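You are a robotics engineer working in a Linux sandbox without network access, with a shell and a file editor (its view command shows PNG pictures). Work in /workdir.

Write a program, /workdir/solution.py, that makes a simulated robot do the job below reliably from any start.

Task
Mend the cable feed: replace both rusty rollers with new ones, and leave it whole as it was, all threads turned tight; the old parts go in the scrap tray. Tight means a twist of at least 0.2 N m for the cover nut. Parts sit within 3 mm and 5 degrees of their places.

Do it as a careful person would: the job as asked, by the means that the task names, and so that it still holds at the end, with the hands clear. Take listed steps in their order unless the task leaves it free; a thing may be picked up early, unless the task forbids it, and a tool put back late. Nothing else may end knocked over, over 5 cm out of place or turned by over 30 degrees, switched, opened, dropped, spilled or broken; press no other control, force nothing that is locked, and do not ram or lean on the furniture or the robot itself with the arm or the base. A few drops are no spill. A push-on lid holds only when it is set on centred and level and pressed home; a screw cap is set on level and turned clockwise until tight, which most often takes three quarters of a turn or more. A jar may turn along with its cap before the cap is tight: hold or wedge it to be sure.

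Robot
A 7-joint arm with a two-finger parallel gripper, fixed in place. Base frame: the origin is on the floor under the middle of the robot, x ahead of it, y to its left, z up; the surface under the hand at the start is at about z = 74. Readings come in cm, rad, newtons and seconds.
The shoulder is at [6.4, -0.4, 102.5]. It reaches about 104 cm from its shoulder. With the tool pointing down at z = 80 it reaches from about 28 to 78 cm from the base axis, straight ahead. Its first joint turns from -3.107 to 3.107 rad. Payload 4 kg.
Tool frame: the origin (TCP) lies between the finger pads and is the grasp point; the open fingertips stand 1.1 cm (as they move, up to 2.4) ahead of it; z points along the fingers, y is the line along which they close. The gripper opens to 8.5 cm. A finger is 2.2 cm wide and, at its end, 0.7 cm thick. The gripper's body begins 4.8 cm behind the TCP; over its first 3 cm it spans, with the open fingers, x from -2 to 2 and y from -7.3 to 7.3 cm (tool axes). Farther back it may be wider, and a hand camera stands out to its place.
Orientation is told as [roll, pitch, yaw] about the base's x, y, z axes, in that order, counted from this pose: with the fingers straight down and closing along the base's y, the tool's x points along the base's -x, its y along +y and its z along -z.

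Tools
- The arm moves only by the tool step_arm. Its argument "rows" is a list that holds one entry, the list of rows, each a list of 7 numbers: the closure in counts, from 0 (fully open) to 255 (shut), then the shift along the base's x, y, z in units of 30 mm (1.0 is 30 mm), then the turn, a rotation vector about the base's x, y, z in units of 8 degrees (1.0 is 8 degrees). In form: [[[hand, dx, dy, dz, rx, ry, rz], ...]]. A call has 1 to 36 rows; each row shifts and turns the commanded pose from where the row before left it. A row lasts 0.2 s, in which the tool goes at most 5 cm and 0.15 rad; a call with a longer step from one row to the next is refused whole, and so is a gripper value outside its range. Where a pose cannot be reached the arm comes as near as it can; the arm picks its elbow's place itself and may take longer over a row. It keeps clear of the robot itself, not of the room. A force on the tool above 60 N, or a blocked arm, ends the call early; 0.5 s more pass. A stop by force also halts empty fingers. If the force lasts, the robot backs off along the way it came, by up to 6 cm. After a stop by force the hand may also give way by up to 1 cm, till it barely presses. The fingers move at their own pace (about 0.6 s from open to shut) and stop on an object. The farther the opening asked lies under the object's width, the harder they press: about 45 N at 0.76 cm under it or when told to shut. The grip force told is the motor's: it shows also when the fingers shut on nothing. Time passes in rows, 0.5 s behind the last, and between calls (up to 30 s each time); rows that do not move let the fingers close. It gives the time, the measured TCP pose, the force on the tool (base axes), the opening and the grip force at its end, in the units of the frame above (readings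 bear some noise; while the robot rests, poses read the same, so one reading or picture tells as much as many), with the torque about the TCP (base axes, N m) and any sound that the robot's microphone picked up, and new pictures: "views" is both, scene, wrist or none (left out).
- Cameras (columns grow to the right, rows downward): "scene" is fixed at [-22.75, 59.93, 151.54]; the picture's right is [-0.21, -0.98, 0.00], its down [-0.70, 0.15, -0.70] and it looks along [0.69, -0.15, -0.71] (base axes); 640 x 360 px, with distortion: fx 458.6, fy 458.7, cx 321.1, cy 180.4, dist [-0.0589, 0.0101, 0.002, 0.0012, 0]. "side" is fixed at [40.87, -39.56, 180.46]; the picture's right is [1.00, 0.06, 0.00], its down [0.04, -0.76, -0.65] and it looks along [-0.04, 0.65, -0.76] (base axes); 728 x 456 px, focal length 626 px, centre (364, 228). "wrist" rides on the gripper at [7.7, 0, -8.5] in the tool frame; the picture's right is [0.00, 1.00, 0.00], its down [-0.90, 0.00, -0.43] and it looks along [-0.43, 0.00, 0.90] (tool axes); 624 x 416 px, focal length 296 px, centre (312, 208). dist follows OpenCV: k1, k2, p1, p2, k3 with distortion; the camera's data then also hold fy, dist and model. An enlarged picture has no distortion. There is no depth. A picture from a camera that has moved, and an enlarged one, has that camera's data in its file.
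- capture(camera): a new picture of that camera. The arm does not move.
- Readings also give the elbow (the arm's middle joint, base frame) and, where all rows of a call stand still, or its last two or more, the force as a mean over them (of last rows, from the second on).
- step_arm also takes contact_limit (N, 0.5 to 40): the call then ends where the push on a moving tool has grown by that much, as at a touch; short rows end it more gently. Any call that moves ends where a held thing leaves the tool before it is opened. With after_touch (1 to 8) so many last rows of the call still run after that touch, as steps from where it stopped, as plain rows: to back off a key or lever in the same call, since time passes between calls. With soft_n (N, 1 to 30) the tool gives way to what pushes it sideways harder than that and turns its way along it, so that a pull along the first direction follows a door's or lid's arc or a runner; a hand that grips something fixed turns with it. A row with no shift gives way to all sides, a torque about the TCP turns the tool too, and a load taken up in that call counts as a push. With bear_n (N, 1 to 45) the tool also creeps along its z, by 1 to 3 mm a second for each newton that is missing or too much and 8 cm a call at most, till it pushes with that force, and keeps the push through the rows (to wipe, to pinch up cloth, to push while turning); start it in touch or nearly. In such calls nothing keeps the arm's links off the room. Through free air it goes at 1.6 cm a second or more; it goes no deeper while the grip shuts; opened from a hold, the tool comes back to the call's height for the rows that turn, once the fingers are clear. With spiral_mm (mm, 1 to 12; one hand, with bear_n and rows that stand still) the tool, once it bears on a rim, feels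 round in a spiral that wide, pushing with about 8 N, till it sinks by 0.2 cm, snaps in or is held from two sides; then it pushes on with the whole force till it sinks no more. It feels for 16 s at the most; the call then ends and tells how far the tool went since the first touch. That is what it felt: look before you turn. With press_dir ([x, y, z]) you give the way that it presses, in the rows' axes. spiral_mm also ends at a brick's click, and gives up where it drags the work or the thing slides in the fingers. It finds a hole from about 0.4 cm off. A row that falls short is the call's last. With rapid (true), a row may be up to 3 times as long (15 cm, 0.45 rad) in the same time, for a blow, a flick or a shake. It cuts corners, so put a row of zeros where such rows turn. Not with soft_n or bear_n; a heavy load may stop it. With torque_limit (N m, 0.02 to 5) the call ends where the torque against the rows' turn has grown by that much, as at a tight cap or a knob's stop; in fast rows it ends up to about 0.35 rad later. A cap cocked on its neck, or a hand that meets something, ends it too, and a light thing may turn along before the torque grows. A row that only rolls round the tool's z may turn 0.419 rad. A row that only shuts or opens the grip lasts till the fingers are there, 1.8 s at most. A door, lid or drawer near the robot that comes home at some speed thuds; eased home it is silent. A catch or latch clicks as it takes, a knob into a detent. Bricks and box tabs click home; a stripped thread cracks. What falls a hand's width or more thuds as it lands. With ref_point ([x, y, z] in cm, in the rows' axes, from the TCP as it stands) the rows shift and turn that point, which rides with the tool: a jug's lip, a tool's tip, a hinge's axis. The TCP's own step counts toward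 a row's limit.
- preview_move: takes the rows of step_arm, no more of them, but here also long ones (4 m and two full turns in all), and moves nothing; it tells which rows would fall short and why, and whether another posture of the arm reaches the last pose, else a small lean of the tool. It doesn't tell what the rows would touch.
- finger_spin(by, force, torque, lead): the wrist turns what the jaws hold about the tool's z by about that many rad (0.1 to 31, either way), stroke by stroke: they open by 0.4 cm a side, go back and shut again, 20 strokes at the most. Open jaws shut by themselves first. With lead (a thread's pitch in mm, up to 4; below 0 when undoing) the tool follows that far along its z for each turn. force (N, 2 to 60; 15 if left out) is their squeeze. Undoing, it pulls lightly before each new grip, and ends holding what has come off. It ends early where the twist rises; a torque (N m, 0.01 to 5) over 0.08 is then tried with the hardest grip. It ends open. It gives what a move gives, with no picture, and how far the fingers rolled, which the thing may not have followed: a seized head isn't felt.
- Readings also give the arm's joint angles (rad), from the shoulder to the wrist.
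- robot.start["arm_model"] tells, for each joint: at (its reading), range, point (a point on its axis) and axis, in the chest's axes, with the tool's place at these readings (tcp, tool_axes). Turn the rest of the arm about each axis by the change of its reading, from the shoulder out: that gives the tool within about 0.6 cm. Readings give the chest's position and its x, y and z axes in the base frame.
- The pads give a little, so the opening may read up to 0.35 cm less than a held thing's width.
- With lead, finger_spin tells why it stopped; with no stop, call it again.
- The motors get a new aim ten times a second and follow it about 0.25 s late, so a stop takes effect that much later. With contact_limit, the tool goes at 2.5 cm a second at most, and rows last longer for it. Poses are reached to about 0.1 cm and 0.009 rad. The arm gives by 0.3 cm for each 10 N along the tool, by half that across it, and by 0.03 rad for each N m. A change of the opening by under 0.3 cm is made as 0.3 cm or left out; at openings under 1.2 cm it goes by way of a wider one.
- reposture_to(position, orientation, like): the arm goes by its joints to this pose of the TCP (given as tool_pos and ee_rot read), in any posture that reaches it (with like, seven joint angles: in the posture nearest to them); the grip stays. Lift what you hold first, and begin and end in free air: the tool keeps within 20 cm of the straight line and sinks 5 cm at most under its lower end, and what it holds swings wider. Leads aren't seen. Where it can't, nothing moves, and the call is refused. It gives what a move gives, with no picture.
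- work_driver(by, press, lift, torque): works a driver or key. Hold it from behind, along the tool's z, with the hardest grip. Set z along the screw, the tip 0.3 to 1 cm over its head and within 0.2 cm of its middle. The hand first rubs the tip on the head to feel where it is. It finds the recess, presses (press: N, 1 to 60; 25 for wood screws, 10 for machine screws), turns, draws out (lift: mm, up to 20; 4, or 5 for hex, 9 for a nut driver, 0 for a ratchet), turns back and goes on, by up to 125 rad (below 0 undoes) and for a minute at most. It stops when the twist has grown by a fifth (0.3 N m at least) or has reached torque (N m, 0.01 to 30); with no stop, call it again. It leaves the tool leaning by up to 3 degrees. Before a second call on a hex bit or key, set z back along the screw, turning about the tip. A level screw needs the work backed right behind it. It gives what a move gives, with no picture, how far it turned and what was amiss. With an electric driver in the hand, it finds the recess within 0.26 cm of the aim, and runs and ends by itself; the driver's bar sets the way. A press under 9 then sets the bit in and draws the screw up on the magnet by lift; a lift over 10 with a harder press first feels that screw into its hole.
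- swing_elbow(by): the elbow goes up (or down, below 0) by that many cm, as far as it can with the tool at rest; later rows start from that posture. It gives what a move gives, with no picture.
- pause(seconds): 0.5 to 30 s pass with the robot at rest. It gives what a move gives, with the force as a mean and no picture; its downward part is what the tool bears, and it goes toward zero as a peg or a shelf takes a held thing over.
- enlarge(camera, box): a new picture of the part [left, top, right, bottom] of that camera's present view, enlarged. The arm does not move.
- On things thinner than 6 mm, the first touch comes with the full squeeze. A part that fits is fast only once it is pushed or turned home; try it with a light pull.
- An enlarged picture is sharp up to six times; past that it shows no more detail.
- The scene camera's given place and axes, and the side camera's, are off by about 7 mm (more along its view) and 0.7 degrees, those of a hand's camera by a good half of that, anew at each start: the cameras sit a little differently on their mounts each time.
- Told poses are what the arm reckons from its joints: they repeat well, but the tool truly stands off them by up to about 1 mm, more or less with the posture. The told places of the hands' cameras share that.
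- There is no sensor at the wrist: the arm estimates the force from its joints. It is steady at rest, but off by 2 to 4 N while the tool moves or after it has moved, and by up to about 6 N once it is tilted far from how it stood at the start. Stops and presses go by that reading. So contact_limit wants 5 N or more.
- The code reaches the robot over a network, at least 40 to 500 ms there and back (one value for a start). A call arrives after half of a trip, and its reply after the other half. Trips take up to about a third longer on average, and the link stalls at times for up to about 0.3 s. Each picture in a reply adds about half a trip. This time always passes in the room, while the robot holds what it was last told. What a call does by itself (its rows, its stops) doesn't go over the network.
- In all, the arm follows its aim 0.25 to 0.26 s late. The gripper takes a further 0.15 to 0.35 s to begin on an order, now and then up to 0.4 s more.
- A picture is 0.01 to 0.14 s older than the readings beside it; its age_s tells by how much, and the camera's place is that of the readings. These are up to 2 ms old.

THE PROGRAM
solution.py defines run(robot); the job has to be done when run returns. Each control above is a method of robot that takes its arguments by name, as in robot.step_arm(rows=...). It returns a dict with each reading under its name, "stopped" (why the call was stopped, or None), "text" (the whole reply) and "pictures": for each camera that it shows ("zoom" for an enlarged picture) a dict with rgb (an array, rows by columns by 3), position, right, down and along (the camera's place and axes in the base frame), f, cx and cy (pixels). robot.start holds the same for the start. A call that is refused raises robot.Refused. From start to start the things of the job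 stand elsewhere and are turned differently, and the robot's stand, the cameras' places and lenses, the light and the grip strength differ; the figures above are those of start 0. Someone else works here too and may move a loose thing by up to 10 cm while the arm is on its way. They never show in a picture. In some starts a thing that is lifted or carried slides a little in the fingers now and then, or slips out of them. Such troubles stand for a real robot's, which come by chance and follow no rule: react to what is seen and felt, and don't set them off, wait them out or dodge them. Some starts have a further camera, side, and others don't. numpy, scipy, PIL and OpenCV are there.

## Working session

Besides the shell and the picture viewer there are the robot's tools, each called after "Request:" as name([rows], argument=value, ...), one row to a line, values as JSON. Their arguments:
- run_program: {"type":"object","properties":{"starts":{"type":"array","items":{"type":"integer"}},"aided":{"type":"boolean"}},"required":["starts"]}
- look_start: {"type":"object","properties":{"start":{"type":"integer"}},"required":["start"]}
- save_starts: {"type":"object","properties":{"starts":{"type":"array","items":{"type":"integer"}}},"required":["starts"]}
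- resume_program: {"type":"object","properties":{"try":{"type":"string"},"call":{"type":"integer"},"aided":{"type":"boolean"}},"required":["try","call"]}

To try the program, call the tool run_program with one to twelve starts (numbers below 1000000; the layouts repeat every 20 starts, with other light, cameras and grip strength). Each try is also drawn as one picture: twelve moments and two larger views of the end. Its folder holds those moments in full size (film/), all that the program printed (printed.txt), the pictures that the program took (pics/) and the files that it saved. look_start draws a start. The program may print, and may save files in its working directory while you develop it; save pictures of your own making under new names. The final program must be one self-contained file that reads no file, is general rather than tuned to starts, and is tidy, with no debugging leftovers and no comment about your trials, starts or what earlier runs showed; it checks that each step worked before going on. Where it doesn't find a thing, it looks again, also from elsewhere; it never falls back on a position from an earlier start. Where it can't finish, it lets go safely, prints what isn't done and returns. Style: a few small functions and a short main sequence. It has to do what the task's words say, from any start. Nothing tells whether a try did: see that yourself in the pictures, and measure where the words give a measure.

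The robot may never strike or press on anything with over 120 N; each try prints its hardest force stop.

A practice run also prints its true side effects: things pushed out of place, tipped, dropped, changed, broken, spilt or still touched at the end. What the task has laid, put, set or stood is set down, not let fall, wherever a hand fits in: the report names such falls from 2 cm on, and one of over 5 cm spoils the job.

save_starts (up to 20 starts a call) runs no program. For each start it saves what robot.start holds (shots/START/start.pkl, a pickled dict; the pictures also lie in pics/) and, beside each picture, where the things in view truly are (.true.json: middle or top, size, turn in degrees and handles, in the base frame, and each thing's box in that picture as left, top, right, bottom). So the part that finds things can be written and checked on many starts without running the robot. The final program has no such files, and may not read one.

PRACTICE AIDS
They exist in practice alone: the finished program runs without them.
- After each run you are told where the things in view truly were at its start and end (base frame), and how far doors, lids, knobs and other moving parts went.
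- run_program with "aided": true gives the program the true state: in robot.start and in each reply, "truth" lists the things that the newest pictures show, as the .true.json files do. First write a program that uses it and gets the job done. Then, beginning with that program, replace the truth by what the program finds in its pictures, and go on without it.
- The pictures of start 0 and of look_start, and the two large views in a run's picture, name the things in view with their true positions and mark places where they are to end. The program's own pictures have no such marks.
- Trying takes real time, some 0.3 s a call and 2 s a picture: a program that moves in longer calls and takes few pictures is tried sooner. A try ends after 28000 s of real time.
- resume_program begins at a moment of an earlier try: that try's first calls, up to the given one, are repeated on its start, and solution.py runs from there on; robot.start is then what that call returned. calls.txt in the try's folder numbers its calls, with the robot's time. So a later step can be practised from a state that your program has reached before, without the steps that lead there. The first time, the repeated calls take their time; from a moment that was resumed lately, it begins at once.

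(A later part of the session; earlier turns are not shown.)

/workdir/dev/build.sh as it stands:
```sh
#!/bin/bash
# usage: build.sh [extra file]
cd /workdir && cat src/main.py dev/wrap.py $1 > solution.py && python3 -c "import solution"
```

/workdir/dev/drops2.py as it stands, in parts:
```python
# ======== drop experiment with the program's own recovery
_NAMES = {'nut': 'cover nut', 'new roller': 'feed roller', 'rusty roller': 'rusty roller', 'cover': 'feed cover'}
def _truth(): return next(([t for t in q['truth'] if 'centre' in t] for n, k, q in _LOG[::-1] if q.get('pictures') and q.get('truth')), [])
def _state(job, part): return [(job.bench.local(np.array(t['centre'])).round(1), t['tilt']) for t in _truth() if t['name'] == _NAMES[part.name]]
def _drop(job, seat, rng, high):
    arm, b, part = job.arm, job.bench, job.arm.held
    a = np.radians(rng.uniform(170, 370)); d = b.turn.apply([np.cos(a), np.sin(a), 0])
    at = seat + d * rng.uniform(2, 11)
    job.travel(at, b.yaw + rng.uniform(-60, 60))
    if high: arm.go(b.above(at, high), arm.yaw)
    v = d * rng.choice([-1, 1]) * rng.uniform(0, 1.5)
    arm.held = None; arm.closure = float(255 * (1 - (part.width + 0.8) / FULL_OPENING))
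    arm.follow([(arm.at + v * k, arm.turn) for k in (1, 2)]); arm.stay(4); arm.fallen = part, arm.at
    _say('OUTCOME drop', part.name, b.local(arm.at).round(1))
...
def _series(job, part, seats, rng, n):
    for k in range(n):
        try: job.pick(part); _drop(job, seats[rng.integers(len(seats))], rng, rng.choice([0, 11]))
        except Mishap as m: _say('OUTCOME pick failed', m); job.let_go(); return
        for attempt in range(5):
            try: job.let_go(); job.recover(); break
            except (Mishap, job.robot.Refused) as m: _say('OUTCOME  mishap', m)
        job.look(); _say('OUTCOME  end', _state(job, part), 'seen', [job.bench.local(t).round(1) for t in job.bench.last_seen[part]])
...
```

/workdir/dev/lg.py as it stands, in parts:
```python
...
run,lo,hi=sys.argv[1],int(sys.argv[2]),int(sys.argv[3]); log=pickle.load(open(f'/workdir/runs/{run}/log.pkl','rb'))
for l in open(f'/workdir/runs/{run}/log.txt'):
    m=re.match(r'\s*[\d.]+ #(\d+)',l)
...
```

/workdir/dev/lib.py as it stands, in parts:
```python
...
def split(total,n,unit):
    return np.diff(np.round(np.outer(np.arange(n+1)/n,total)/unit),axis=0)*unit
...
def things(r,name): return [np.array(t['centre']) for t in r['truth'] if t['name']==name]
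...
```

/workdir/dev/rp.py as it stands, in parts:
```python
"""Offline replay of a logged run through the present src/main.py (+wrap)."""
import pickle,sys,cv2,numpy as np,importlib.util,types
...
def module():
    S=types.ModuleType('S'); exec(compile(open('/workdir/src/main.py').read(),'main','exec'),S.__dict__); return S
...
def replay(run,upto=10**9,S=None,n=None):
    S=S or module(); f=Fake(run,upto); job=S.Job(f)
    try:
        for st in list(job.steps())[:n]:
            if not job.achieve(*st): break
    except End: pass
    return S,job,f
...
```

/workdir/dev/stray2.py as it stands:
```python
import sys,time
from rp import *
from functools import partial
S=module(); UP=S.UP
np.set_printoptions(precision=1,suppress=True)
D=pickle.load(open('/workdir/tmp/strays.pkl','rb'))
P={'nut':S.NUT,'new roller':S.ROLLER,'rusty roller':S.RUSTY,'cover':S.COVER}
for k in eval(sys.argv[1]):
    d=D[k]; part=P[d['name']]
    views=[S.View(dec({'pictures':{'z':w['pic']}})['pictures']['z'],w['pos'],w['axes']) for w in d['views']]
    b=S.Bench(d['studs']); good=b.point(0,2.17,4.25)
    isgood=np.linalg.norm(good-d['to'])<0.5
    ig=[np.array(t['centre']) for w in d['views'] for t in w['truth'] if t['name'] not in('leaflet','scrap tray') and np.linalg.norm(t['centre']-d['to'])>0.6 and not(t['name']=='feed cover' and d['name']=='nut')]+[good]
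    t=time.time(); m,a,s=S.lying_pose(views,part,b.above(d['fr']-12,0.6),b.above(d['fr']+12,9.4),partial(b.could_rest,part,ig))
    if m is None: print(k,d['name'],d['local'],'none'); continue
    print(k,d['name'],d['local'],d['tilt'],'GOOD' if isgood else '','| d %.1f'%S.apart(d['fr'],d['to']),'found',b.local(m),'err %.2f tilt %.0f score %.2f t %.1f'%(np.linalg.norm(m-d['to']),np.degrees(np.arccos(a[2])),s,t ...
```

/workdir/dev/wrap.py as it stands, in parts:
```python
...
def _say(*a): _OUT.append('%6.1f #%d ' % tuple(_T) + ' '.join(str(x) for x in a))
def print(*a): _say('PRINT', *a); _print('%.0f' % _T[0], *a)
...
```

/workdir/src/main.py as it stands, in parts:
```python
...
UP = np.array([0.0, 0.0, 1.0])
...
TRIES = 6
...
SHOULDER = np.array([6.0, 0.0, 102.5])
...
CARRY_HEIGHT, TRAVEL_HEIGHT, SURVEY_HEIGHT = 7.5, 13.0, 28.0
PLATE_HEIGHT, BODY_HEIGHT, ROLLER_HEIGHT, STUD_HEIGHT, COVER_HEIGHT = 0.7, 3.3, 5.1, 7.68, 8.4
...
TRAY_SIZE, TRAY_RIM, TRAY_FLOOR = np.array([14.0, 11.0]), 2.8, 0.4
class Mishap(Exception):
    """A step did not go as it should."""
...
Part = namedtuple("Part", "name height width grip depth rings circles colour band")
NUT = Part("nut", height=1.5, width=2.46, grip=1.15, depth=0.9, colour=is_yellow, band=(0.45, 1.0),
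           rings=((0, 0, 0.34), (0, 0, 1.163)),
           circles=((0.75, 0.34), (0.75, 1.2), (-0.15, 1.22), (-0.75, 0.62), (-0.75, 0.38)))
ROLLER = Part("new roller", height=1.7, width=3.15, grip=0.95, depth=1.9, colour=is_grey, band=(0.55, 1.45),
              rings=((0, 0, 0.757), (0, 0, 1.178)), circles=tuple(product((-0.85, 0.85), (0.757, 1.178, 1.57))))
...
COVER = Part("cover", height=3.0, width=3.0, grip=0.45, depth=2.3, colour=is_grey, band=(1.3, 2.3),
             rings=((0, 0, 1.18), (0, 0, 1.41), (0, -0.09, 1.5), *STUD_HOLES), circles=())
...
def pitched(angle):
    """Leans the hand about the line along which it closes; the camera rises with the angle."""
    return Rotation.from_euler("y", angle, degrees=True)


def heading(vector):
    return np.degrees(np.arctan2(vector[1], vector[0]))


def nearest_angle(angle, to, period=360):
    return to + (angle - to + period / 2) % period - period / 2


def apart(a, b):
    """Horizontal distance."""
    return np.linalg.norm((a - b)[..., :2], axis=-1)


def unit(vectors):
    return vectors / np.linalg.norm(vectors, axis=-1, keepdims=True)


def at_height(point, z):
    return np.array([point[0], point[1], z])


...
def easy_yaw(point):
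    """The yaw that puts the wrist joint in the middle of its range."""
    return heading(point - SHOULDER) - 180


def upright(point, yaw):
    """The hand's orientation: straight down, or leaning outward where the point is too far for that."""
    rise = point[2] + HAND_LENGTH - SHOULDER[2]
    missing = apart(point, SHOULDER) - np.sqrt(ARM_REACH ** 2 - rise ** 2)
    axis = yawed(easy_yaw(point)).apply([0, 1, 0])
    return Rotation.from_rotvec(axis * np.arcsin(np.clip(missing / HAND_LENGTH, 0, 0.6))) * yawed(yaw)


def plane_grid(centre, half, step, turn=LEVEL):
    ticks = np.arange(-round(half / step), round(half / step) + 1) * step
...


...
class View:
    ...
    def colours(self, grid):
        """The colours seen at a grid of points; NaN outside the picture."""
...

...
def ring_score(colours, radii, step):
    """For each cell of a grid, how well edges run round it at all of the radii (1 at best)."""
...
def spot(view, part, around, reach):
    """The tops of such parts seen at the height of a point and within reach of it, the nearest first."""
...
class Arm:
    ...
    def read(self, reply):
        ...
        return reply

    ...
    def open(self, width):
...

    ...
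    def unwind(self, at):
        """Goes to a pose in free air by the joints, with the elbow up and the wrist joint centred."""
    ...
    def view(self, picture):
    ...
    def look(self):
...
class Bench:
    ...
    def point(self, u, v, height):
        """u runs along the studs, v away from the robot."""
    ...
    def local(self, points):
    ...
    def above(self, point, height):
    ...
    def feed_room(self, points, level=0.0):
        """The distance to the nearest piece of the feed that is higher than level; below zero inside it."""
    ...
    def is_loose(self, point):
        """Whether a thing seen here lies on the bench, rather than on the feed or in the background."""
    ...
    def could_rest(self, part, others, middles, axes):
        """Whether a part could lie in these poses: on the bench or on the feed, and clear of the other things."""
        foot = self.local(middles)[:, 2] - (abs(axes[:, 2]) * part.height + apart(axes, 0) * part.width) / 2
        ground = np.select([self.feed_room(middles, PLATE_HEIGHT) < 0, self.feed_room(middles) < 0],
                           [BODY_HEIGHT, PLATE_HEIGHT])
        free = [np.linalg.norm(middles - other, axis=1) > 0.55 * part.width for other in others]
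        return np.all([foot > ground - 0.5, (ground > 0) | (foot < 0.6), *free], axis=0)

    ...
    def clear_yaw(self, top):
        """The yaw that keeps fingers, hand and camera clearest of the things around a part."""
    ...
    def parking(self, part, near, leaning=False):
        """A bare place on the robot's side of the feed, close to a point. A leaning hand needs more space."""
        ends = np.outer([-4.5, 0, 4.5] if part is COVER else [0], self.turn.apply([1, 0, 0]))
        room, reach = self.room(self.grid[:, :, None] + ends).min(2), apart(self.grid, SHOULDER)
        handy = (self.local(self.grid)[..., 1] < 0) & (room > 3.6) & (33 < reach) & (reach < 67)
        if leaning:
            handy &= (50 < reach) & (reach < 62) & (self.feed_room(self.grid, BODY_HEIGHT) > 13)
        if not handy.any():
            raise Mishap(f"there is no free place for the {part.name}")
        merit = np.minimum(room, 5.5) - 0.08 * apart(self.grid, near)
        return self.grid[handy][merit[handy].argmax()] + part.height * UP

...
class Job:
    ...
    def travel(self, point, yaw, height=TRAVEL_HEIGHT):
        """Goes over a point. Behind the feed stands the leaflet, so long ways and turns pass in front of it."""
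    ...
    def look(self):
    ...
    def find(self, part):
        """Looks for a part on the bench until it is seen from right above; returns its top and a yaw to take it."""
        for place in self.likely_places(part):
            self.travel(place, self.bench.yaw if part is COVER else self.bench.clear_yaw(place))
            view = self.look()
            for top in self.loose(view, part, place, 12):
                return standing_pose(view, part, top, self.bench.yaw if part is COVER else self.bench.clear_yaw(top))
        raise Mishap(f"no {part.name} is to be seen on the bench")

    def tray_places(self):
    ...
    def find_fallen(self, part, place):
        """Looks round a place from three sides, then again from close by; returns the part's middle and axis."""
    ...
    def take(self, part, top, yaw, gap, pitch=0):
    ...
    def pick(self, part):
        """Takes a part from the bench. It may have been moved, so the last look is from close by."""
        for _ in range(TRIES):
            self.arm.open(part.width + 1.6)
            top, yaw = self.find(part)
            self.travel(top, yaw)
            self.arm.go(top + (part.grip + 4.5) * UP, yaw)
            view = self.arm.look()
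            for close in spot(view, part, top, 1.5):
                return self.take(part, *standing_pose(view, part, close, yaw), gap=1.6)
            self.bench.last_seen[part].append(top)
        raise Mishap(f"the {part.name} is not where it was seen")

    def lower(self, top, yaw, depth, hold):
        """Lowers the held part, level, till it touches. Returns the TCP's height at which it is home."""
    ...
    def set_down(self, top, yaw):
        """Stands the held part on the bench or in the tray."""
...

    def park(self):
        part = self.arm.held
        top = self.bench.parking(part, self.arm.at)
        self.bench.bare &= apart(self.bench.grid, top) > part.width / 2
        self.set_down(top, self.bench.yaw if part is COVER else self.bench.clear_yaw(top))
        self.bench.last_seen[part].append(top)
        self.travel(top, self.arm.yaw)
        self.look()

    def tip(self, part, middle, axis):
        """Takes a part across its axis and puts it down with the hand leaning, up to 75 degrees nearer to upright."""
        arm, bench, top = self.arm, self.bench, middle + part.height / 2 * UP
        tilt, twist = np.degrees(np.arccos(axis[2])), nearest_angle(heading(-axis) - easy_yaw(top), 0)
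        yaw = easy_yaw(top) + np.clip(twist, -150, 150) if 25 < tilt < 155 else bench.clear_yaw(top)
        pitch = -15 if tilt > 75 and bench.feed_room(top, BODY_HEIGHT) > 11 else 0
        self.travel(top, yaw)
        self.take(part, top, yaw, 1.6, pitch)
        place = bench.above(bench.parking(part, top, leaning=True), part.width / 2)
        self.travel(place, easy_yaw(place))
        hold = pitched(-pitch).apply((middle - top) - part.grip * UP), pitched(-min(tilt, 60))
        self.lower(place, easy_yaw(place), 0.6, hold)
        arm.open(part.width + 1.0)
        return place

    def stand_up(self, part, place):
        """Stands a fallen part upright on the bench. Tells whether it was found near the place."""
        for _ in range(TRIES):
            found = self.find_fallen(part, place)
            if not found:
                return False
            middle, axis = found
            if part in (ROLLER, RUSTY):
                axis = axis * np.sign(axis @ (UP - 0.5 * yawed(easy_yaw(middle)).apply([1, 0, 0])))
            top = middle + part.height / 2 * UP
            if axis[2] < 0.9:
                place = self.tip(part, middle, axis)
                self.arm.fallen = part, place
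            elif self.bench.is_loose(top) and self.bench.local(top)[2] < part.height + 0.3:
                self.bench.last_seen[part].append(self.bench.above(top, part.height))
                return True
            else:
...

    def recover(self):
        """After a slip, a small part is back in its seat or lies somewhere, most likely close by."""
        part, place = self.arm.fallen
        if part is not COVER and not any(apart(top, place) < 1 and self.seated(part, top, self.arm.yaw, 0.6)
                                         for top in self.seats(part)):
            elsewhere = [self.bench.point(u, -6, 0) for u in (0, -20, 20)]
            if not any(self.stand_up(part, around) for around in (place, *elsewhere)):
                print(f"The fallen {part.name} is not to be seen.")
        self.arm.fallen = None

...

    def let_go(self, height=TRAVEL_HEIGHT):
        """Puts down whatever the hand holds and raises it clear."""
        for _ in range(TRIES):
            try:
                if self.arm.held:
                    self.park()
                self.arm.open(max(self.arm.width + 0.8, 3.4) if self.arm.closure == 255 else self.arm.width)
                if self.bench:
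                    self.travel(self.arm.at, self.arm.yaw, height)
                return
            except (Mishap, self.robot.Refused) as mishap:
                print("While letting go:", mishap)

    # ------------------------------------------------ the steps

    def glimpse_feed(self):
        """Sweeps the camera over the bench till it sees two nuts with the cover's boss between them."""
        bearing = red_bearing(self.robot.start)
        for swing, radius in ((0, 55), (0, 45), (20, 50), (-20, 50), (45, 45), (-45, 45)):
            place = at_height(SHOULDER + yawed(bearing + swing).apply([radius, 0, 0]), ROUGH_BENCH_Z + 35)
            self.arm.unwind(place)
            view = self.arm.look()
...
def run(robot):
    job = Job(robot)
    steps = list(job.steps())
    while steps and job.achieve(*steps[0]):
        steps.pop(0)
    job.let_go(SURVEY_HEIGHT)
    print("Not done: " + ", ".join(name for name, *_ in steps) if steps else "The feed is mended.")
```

View /workdir/tmp/m.png

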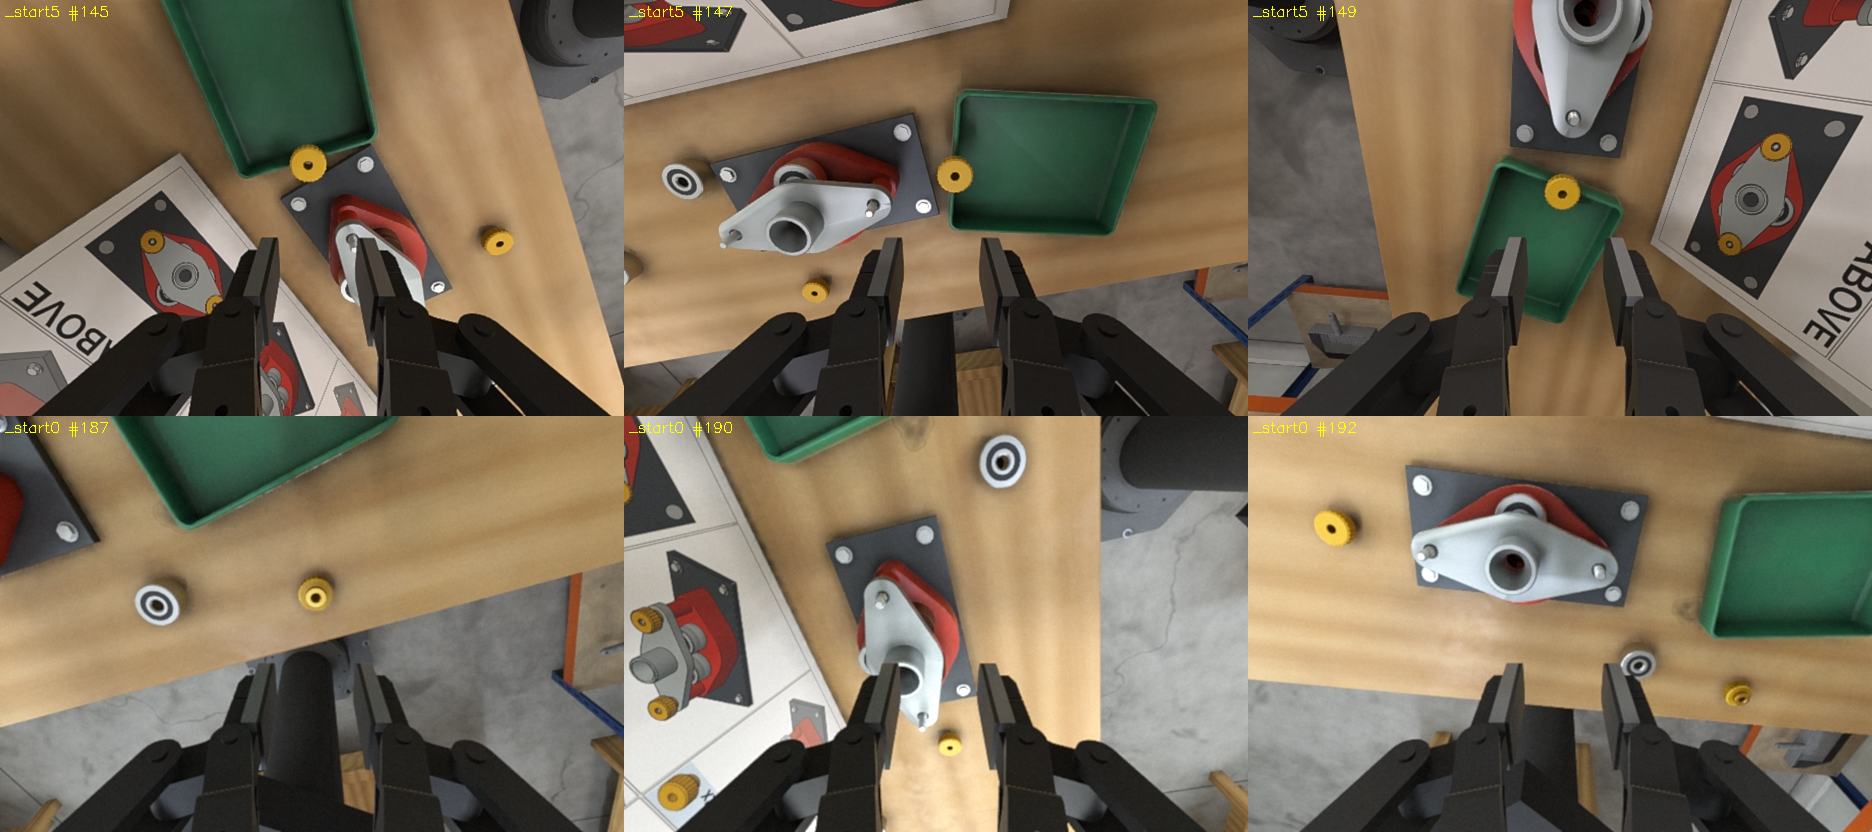

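```bash
cd /workdir && python3 - <<'E'
s=open('src/main.py').read()
def rep(a,b,n=1):
    global s
    assert s.count(a)==n,(a,s.count(a))
    s=s.replace(a,b)
def between(a,b,new):
    global s
    i=s.index(a); j=s.index(b,i)
    s=s[:i]+new+s[j:]
rep('''        """Whether a part could lie in these poses: on the bench or on the feed, and clear of the other things."""''',
    '''        """Whether a part could lie in these poses: over the bench or the feed, and clear of the other things."""''')
rep("return np.all([foot > ground - 0.5, (ground > 0) | (foot < 0.6), *free], axis=0)","return np.all([foot > ground - 0.5, (ground > 0) | (foot < TRAY_RIM + 0.4), *free], axis=0)")
rep("(50 < reach) & (reach < 62) & (self.feed_room(self.grid, BODY_HEIGHT) > 13)","(44 < reach) & (reach < 62) & (self.feed_room(self.grid, BODY_HEIGHT) > 12)")
between('    def park(self):','    def recover(self):','''    def park(self):
        """Puts the held part on a free place. One that had fallen is not yet known to stand upright there."""
        part = self.arm.held
        top = self.bench.parking(part, self.arm.at)
        self.bench.bare &= apart(self.bench.grid, top) > part.width / 2
        self.set_down(top, self.bench.yaw if part is COVER else self.bench.clear_yaw(top))
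        if self.arm.fallen:
            self.arm.fallen = part, top
        else:
            self.bench.last_seen[part].append(top)
        self.travel(top, self.arm.yaw)
        self.look()

    def tip(self, part, middle, axis):
        """Takes a part across its axis and puts it down with the hand leaning, up to 75 degrees nearer to upright."""
        arm, bench, top = self.arm, self.bench, middle + part.height / 2 * UP
        tilt, twist = np.degrees(np.arccos(axis[2])), nearest_angle(heading(-axis) - easy_yaw(top), 0)
        yaw = easy_yaw(top) + np.clip(twist, -150, 150) if 25 < tilt < 155 else bench.clear_yaw(top)
        pitch = -15 if tilt > 75 and bench.feed_room(top, BODY_HEIGHT) > 10 else 0
        self.travel(top, yaw)
        self.take(part, top, yaw, 1.6, pitch)
        place = bench.above(bench.parking(part, bench.point(-20, -5, 0), leaning=True), part.width / 2)
        yaw = easy_yaw(place) + 60 * np.sign(bench.local(place)[0])
        self.travel(place, yaw)
        self.lower(place, yaw, 0.6, (pitched(-pitch).apply(middle - top - part.grip * UP), pitched(-min(tilt, 60))))
        arm.open(part.width + 1.0)
        arm.fallen = part, place
        self.withdraw()

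    def stand_up(self, part, place):
        """Stands a fallen part upright on the bench. Tells whether it was found near the place."""
        for _ in range(TRIES):
            found = self.find_fallen(part, place)
            if not found:
                return False
            middle, axis = found
            if part is not NUT:
                axis = axis * np.sign(axis @ (UP + 0.5 * unit(at_height(middle - SHOULDER, 0))))
            top = middle + part.height / 2 * UP
            if axis[2] < 0.9:
                self.tip(part, middle, axis)
            elif self.bench.is_loose(top) and self.bench.local(top)[2] < part.height + 0.3:
                self.bench.last_seen[part].append(self.bench.above(top, part.height))
                return True
            else:
                self.travel(top, self.bench.clear_yaw(top))
                self.take(part, top, self.arm.yaw, gap=1.6)
                self.park()
            place = self.arm.fallen[1]
        raise Mishap(f"the {part.name} does not stand upright")

''')
between('    def let_go(self','    # ------------------------------------------------ the steps','''    def withdraw(self):
        """Raises the empty hand clear of everything and brings the arm back to its easiest posture."""
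        if self.bench:
            self.travel(self.arm.at, self.arm.yaw, SURVEY_HEIGHT)
            self.arm.unwind(self.bench.point(self.bench.local(self.arm.at)[0] / 2, -4, SURVEY_HEIGHT))

    def let_go(self):
        """Puts down whatever the hand holds and withdraws."""
        for _ in range(TRIES):
            try:
                if self.arm.held:
                    self.park()
                self.arm.open(max(self.arm.width + 0.8, 3.4) if self.arm.closure == 255 else self.arm.width)
                return self.withdraw()
            except (Mishap, self.robot.Refused) as mishap:
                print("While letting go:", mishap)

''')
rep("job.let_go(SURVEY_HEIGHT)","job.let_go()")
open('src/main.py','w').write(s)
E
cd dev; sed -i "s/    d=D\[k\]; part=P\[d\['name'\]\]/    d=D[k]; part=P[d['name']]\n    if part is S.COVER or part is S.NUT: continue/" stray2.py
export OMP_NUM_THREADS=1; (python3 stray2.py 'range(0,30)' > ../tmp/a.txt & python3 stray2.py 'range(30,59)' > ../tmp/b.txt; wait); cat ../tmp/a.txt ../tmp/b.txt | awk '{e=$(NF-6); s=$(NF-2); if (e>0.3 || s<0.45) print}'
cat > t19.py <<'E'
# hub test on all close looks at nuts
import glob,re; from rp import *
S=module()
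for run in sorted(r.split('/')[-1] for r in glob.glob('/workdir/runs/01[3567]_*')):
    try: S_,job,f=replay(run,n=1,S=S)
    except Exception as e: print(run,'x',e); continue
    if not job.bench: continue
    out=[]
    for l in open(f'/workdir/runs/{run}/log.txt'):
        m=re.search(r'#(\d+) spot nut \[(.*?)\] 1.50 -> \(\[(.*?)\]',l)
        if not m: continue
        i=int(m[1]); top=np.array([float(x) for x in m[3].split()]); v=view(job,f,i)
        t=min([t for t in f.log[i+2][2]['truth'] if t['name']=='cover nut'],key=lambda t:S.apart(np.array(t['centre']),top))
        g=S.plane_grid(top,2,0.06); sc=S.ring_score(v.colours(g),[0.62],0.06)
        out.append('%d:%.2f'%(t['tilt'],sc[S.apart(g,top)<0.5].max()))
    print(run,*out,flush=True)
E
python3 t19.py
```

```text
3 new roller [-0.   2.1  4.3] 0 GOOD | d 4.7 found [  1.7 -13.    2.2] err 15.29 tilt 12 score 0.36 t 13.0
4 new roller [  66.  -194.8  -72.3] 90  | d 204.1 found [  1.8 -13.    2.2] err 206.74 tilt 175 score 0.34 t 13.2
9 new roller [ -2.8 -11.7   1.7] 90  | d 9.6 found [ -2.7 -11.6   1.8] err 0.15 tilt 93 score 0.37 t 11.9
16 new roller [0.1 2.2 4.2] 0 GOOD | d 2.3 found [-10.2  -5.    2.3] err 12.72 tilt 171 score 0.31 t 15.1
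19 new roller [-0.7 -6.3  1.6] 90  | d 2.2 found [-10.2  -5.    2.3] err 9.63 tilt 166 score 0.31 t 14.6
21 new roller [-1.5 -6.1  1.6] 90  | d 4.0 found [-1.6 -6.1  1.7] err 0.15 tilt 90 score 0.27 t 13.8
30 new roller [-2.1 -6.2  1.7] 90  | d 5.0 found [-2.1 -6.2  1.6] err 0.12 tilt 90 score 0.39 t 12.8
38 new roller [0.1 2.2 4.2] 0 GOOD | d 4.5 found [ -5.6 -10.    2.2] err 13.63 tilt 16 score 0.41 t 12.6
40 new roller [-149.8 -198.   -72.4] 90  | d 245.0 found [ -5.6 -10.2   2.3] err 248.31 tilt 169 score 0.40 t 12.9
52 new roller [-0.   2.1  4.3] 0 GOOD | d 5.5 found [-0.1 -9.3  2.3] err 11.61 tilt 164 score 0.31 t 12.6
54 new roller [  0.9   1.9 -73.1] 180  | d 7.3 found [-2.2 -0.9  6.5] err 79.72 tilt 114 score 0.19 t 12.9
55 new roller [  2.3 -13.7   1.7] 90  | d 12.4 found [  2.4 -13.8   1.6] err 0.20 tilt 89 score 0.36 t 15.6
58 rusty roller [ -7.9  20.1 -72.3] 90  | d 24.5 found [-2.2 -0.9  6.7] err 81.96 tilt 116 score 0.14 t 9.8
013_start1 0:0.26 0:0.24
013_start2 0:0.31 0:0.30
013_start3 0:0.25 0:0.33
013_start4 0:0.28 0:0.30
013_start5 0:0.27 0:0.26
013_start6 0:0.28 0:0.25
015_start11 0:0.26 0:0.28 0:0.27
015_start12 0:0.26 0:0.27
015_start13 0:0.27 0:0.28 0:0.25 0:0.26 0:0.25 0:0.28
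015_start14 0:0.27 0:0.28
015_start15 0:0.24 0:0.25
015_start16 0:0.27 0:0.27 0:0.25
015_start19 0:0.25 0:0.27
find the feed: it found no way there; nothing moved
015_start21 0:0.26 0:0.25
015_start7 0:0.26 0:0.36
015_start9 0:0.26 0:0.26Traceback (most recent call last):
  File "/workdir/dev/t19.py", line 13, in <module>
    t=min([t for t in f.log[i+2][2]['truth'] if t['name']=='cover nut'],key=lambda t:S.apart(np.array(t['centre']),top))
ValueError: min() iterable argument is empty
```

```bash
cd /workdir/dev && sed -i "s#01\[3567\]_\*#01[67]_*#; s#t=min(\[t for t in f.log\[i+2\]\[2\]\['truth'\] if t\['name'\]=='cover nut'\]#t=min([t for k in range(3) for t in f.log[i+k][2].get('truth',[]) if t['name']=='cover nut']+[dict(centre=[0,0,0],tilt=-1)]#" t19.py && python3 t19.py
```

```text
016_start1 0:0.26 -1:0.79 0:0.24
016_start11 0:0.24
016_start12 0:0.26 0:0.25 0:0.28 180:0.81 0:0.26
016_start15 0:0.26
016_start3 0:0.24 -1:0.71 180:0.84 180:0.82 180:0.81
016_start7 0:0.27 0:0.27 -1:0.83 180:0.75 -1:0.73
017_start0 0:0.28 -1:0.82 0:0.27 -1:0.65
017_start15 0:0.26 0:0.26 0:0.26 0:0.25
017_start2 0:0.27 0:0.24 0:0.24 0:0.26
017_start5 0:0.27 0:0.24 0:0.25
```

```bash
cd /workdir && python3 - <<'E'
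s=open('src/main.py').read()
def rep(a,b,n=1):
    global s
    assert s.count(a)==n,(a,s.count(a))
    s=s.replace(a,b)
rep('''ROLLER = Part("new roller"''','''UPTURNED_NUT = NUT._replace(rings=((0, 0, 0.62),))
ROLLER = Part("new roller"''')
rep('''            for close in spot(view, part, top, 1.5):
''','''            for close in spot(view, part, top, 1.5):
                if part is NUT and spot(view, UPTURNED_NUT, close, 0.5):
                    self.arm.fallen = part, close
                    raise Mishap("the nut lies upside down")
''')
rep('''        raise Mishap(f"no {part.name} is to be seen on the bench")
''','''        self.arm.fallen = part, self.bench.origin
        raise Mishap(f"no {part.name} stands on the bench")
''')
open('src/main.py','w').write(s)
d=open('dev/drops2.py').read()
d=d.replace("rng.uniform(0, 1.5)","rng.uniform(0, 0.5)").replace("rng.uniform(170, 370)","rng.uniform(160, 380)").replace("rng.uniform(2, 11)","rng.uniform(2, 8)")
d=d.replace("q.get('pictures') and q.get('truth'))","'wrist' in q.get('pictures', {}) and q.get('truth'))")
d=d.replace("except Mishap as m: _say('OUTCOME pick failed', m); job.let_go(); return","except Mishap as m: _say('OUTCOME pick failed', m)")
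d=d.replace("try: job.let_go(); job.recover(); break","try: job.let_go(); job.arm.fallen and job.recover(); break")
open('dev/drops2.py','w').write(d)
E
bash dev/build.sh dev/drops2.py
```

```text
(no output)
```

Request:
run_program(starts=[0,2,5,8], aided=true)

```text
start 0: the program ran to its end; ended at 1549 s after 567 calls; force stops 0; side effects: cf nut0 on the floor; cf nut1 on the floor; picture: runs/018_start0/film.png
truly, at the start (base frame, cm): feed roller middle [39.5, 30.9, 74.8], turned 49.0 degrees; feed roller middle [28.5, 73.2, 74.8], turned -127.0 degrees; feed cover middle [38.5, 45.6, 80.9], turned -45.0 degrees; cover nut middle [34.9, 49.3, 80.9], turned -45.0 degrees; cover nut middle [42.2, 41.9, 80.9], turned -45.0 degrees; rusty roller middle [36.5, 46.2, 78.2], turned -45.0 degrees; rusty roller middle [39.1, 43.5, 78.2], turned -45.0 degrees; scrap top [54.6, 30.5, 74.4], turned -37.0 degrees; scrap tray middle [54.6, 30.5, 75.4], turned -37.0 degrees; leaflet middle [55.8, 55.7, 87.3], turned -45.0 degrees
truly, at the end (base frame, cm): feed roller middle [40.0, 47.1, 78.2], turned -45.0 degrees; feed roller middle [37.0, 30.8, 74.8], turned -38.0 degrees; feed roller middle [41.9, 27.9, 75.6], turned -154.0 degrees; feed cover middle [30.0, 39.5, 75.5], turned -47.0 degrees; cover nut middle [-0.8, 29.8, 0.7], turned -179.0 degrees; cover nut middle [6.2, 50.8, 1.3], turned 158.0 degrees; rusty roller middle [53.1, 28.6, 75.2], turned 22.0 degrees; rusty roller middle [56.1, 32.5, 75.2], turned -97.0 degrees; scrap top [54.6, 30.5, 74.4], turned -37.0 degrees; scrap tray middle [54.6, 30.5, 75.4], turned -37.0 degrees; leaflet middle [55.8, 55.7, 87.3], turned -45.0 degrees
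452 The fallen nut is not to be seen.
899 The fallen nut is not to be seen.
1436 The fallen new roller is not to be seen.

start 2: the program ran to its end; ended at 1925 s after 693 calls; force stops 0; side effects: cf roller1 on the floor; picture: runs/018_start2/film.png
truly, at the start (base frame, cm): feed roller middle [31.2, 34.9, 74.8], turned 72.0 degrees; feed roller middle [40.0, 36.8, 74.8], turned -128.0 degrees; feed cover middle [49.1, 27.9, 80.9], turned -45.0 degrees; cover nut middle [45.5, 31.6, 80.9], turned -45.0 degrees; cover nut middle [52.8, 24.3, 80.9], turned -45.0 degrees; rusty roller middle [47.1, 28.5, 78.2], turned -45.0 degrees; rusty roller middle [49.7, 25.9, 78.2], turned -45.0 degrees; scrap top [60.2, 12.7, 74.4], turned -44.0 degrees
truly, at the end (base frame, cm): feed roller middle [50.7, 29.5, 78.2], turned -45.0 degrees; feed roller middle [39.9, 46.0, 0.8], turned -131.0 degrees; feed roller middle [32.4, 28.3, 74.8], turned -138.0 degrees; feed cover middle [45.1, 13.7, 75.5], turned -46.0 degrees; cover nut middle [37.8, 22.9, 74.7], turned -135.0 degrees; cover nut middle [51.8, 2.0, 75.2], turned -65.0 degrees; rusty roller middle [58.5, 11.1, 75.2], turned 15.0 degrees; rusty roller middle [62.0, 14.6, 75.2], turned -104.0 degrees; scrap top [60.2, 12.7, 74.4], turned -44.0 degrees; leaflet middle [64.0, 40.8, 87.3], turned -47.0 degrees; scrap tray middle [60.2, 12.7, 75.4], turned -44.0 degrees
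1655 The fallen new roller is not to be seen.

start 5: the program ran to its end; ended at 2253 s after 829 calls; force stops 1, the hardest at 83 N; side effects: cf cover is still touched; picture: runs/018_start5/film.png
truly, at the start (base frame, cm): feed roller middle [51.1, 52.5, 74.8], turned 57.0 degrees; feed roller middle [37.5, 56.5, 74.8], turned 155.0 degrees; feed cover middle [56.2, 42.1, 80.9], turned -45.0 degrees; cover nut middle [52.5, 45.8, 80.9], turned -45.0 degrees; cover nut middle [59.9, 38.4, 80.9], turned -45.0 degrees; rusty roller middle [54.1, 42.6, 78.2], turned -45.0 degrees; rusty roller middle [56.8, 40.0, 78.2], turned -45.0 degrees; scrap top [67.4, 28.4, 74.4], turned -61.0 degrees
truly, at the end (base frame, cm): feed roller middle [57.7, 43.6, 78.2], turned -45.0 degrees; feed roller middle [51.1, 52.5, 74.8], turned 57.0 degrees; feed roller middle [61.5, 25.4, 75.6], turned 133.0 degrees; feed cover middle [17.4, 65.7, 78.8], turned -109.0 degrees; cover nut middle [38.2, 48.7, 75.2], turned 87.0 degrees; cover nut middle [58.6, 52.3, 75.3], turned 77.0 degrees; rusty roller middle [65.4, 27.4, 75.2], turned -2.0 degrees; rusty roller middle [69.6, 29.6, 75.2], turned -121.0 degrees; scrap top [67.4, 28.4, 74.4], turned -61.0 degrees
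450 The fallen nut is not to be seen.
554 The fallen nut is not to be seen.
801 The fallen nut is not to be seen.
844 While letting go: the arm could not follow its path
863 take off the cover: the cover slipped out of the fingers
1944 While letting go: the arm could not follow its path
1955 While letting go: something is in the way of the new roller

start 8: the program ran to its end; ended at 1665 s after 611 calls; force stops 0; side effects: cf roller2 on the floor; picture: runs/018_start8/film.png
truly, at the start (base frame, cm): feed roller middle [47.1, 33.0, 78.2], turned -45.0 degrees; feed roller middle [30.2, 34.2, 74.8], turned 176.0 degrees; feed roller middle [60.3, 23.6, 74.8], turned -12.0 degrees; feed cover middle [45.6, 31.5, 80.9], turned -45.0 degrees; cover nut middle [41.9, 35.2, 80.9], turned -45.0 degrees; cover nut middle [49.3, 27.8, 80.9], turned -45.0 degrees; rusty roller middle [43.5, 32.0, 78.2], turned -45.0 degrees; rusty roller middle [46.2, 29.4, 78.2], turned -45.0 degrees; scrap top [65.6, 11.2, 74.4], turned -37.0 degrees; scrap tray middle [65.6, 11.2, 75.4], turned -37.0 degrees
truly, at the end (base frame, cm): feed roller middle [47.1, 33.0, 78.2], turned -45.0 degrees; feed roller middle [30.2, 34.2, 74.8], turned 176.0 degrees; feed roller middle [25.5, 0.8, 0.8], turned 4.0 degrees; feed cover middle [38.4, 24.3, 75.5], turned -44.0 degrees; cover nut middle [25.5, 42.3, 74.7], turned 93.0 degrees; cover nut middle [15.6, 6.1, 5.3], turned -159.0 degrees; rusty roller middle [64.2, 9.3, 75.2], turned 21.0 degrees; rusty roller middle [67.2, 13.3, 75.2], turned -96.0 degrees; scrap top [65.6, 11.2, 74.4], turned -37.0 degrees; scrap tray middle [65.6, 11.2, 75.4], turned -37.0 degrees; leaflet middle [58.6, 45.7, 87.3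], turned -46.0 degrees
427 The fallen nut is not to be seen.
1658 The fallen new roller is not to be seen.
```

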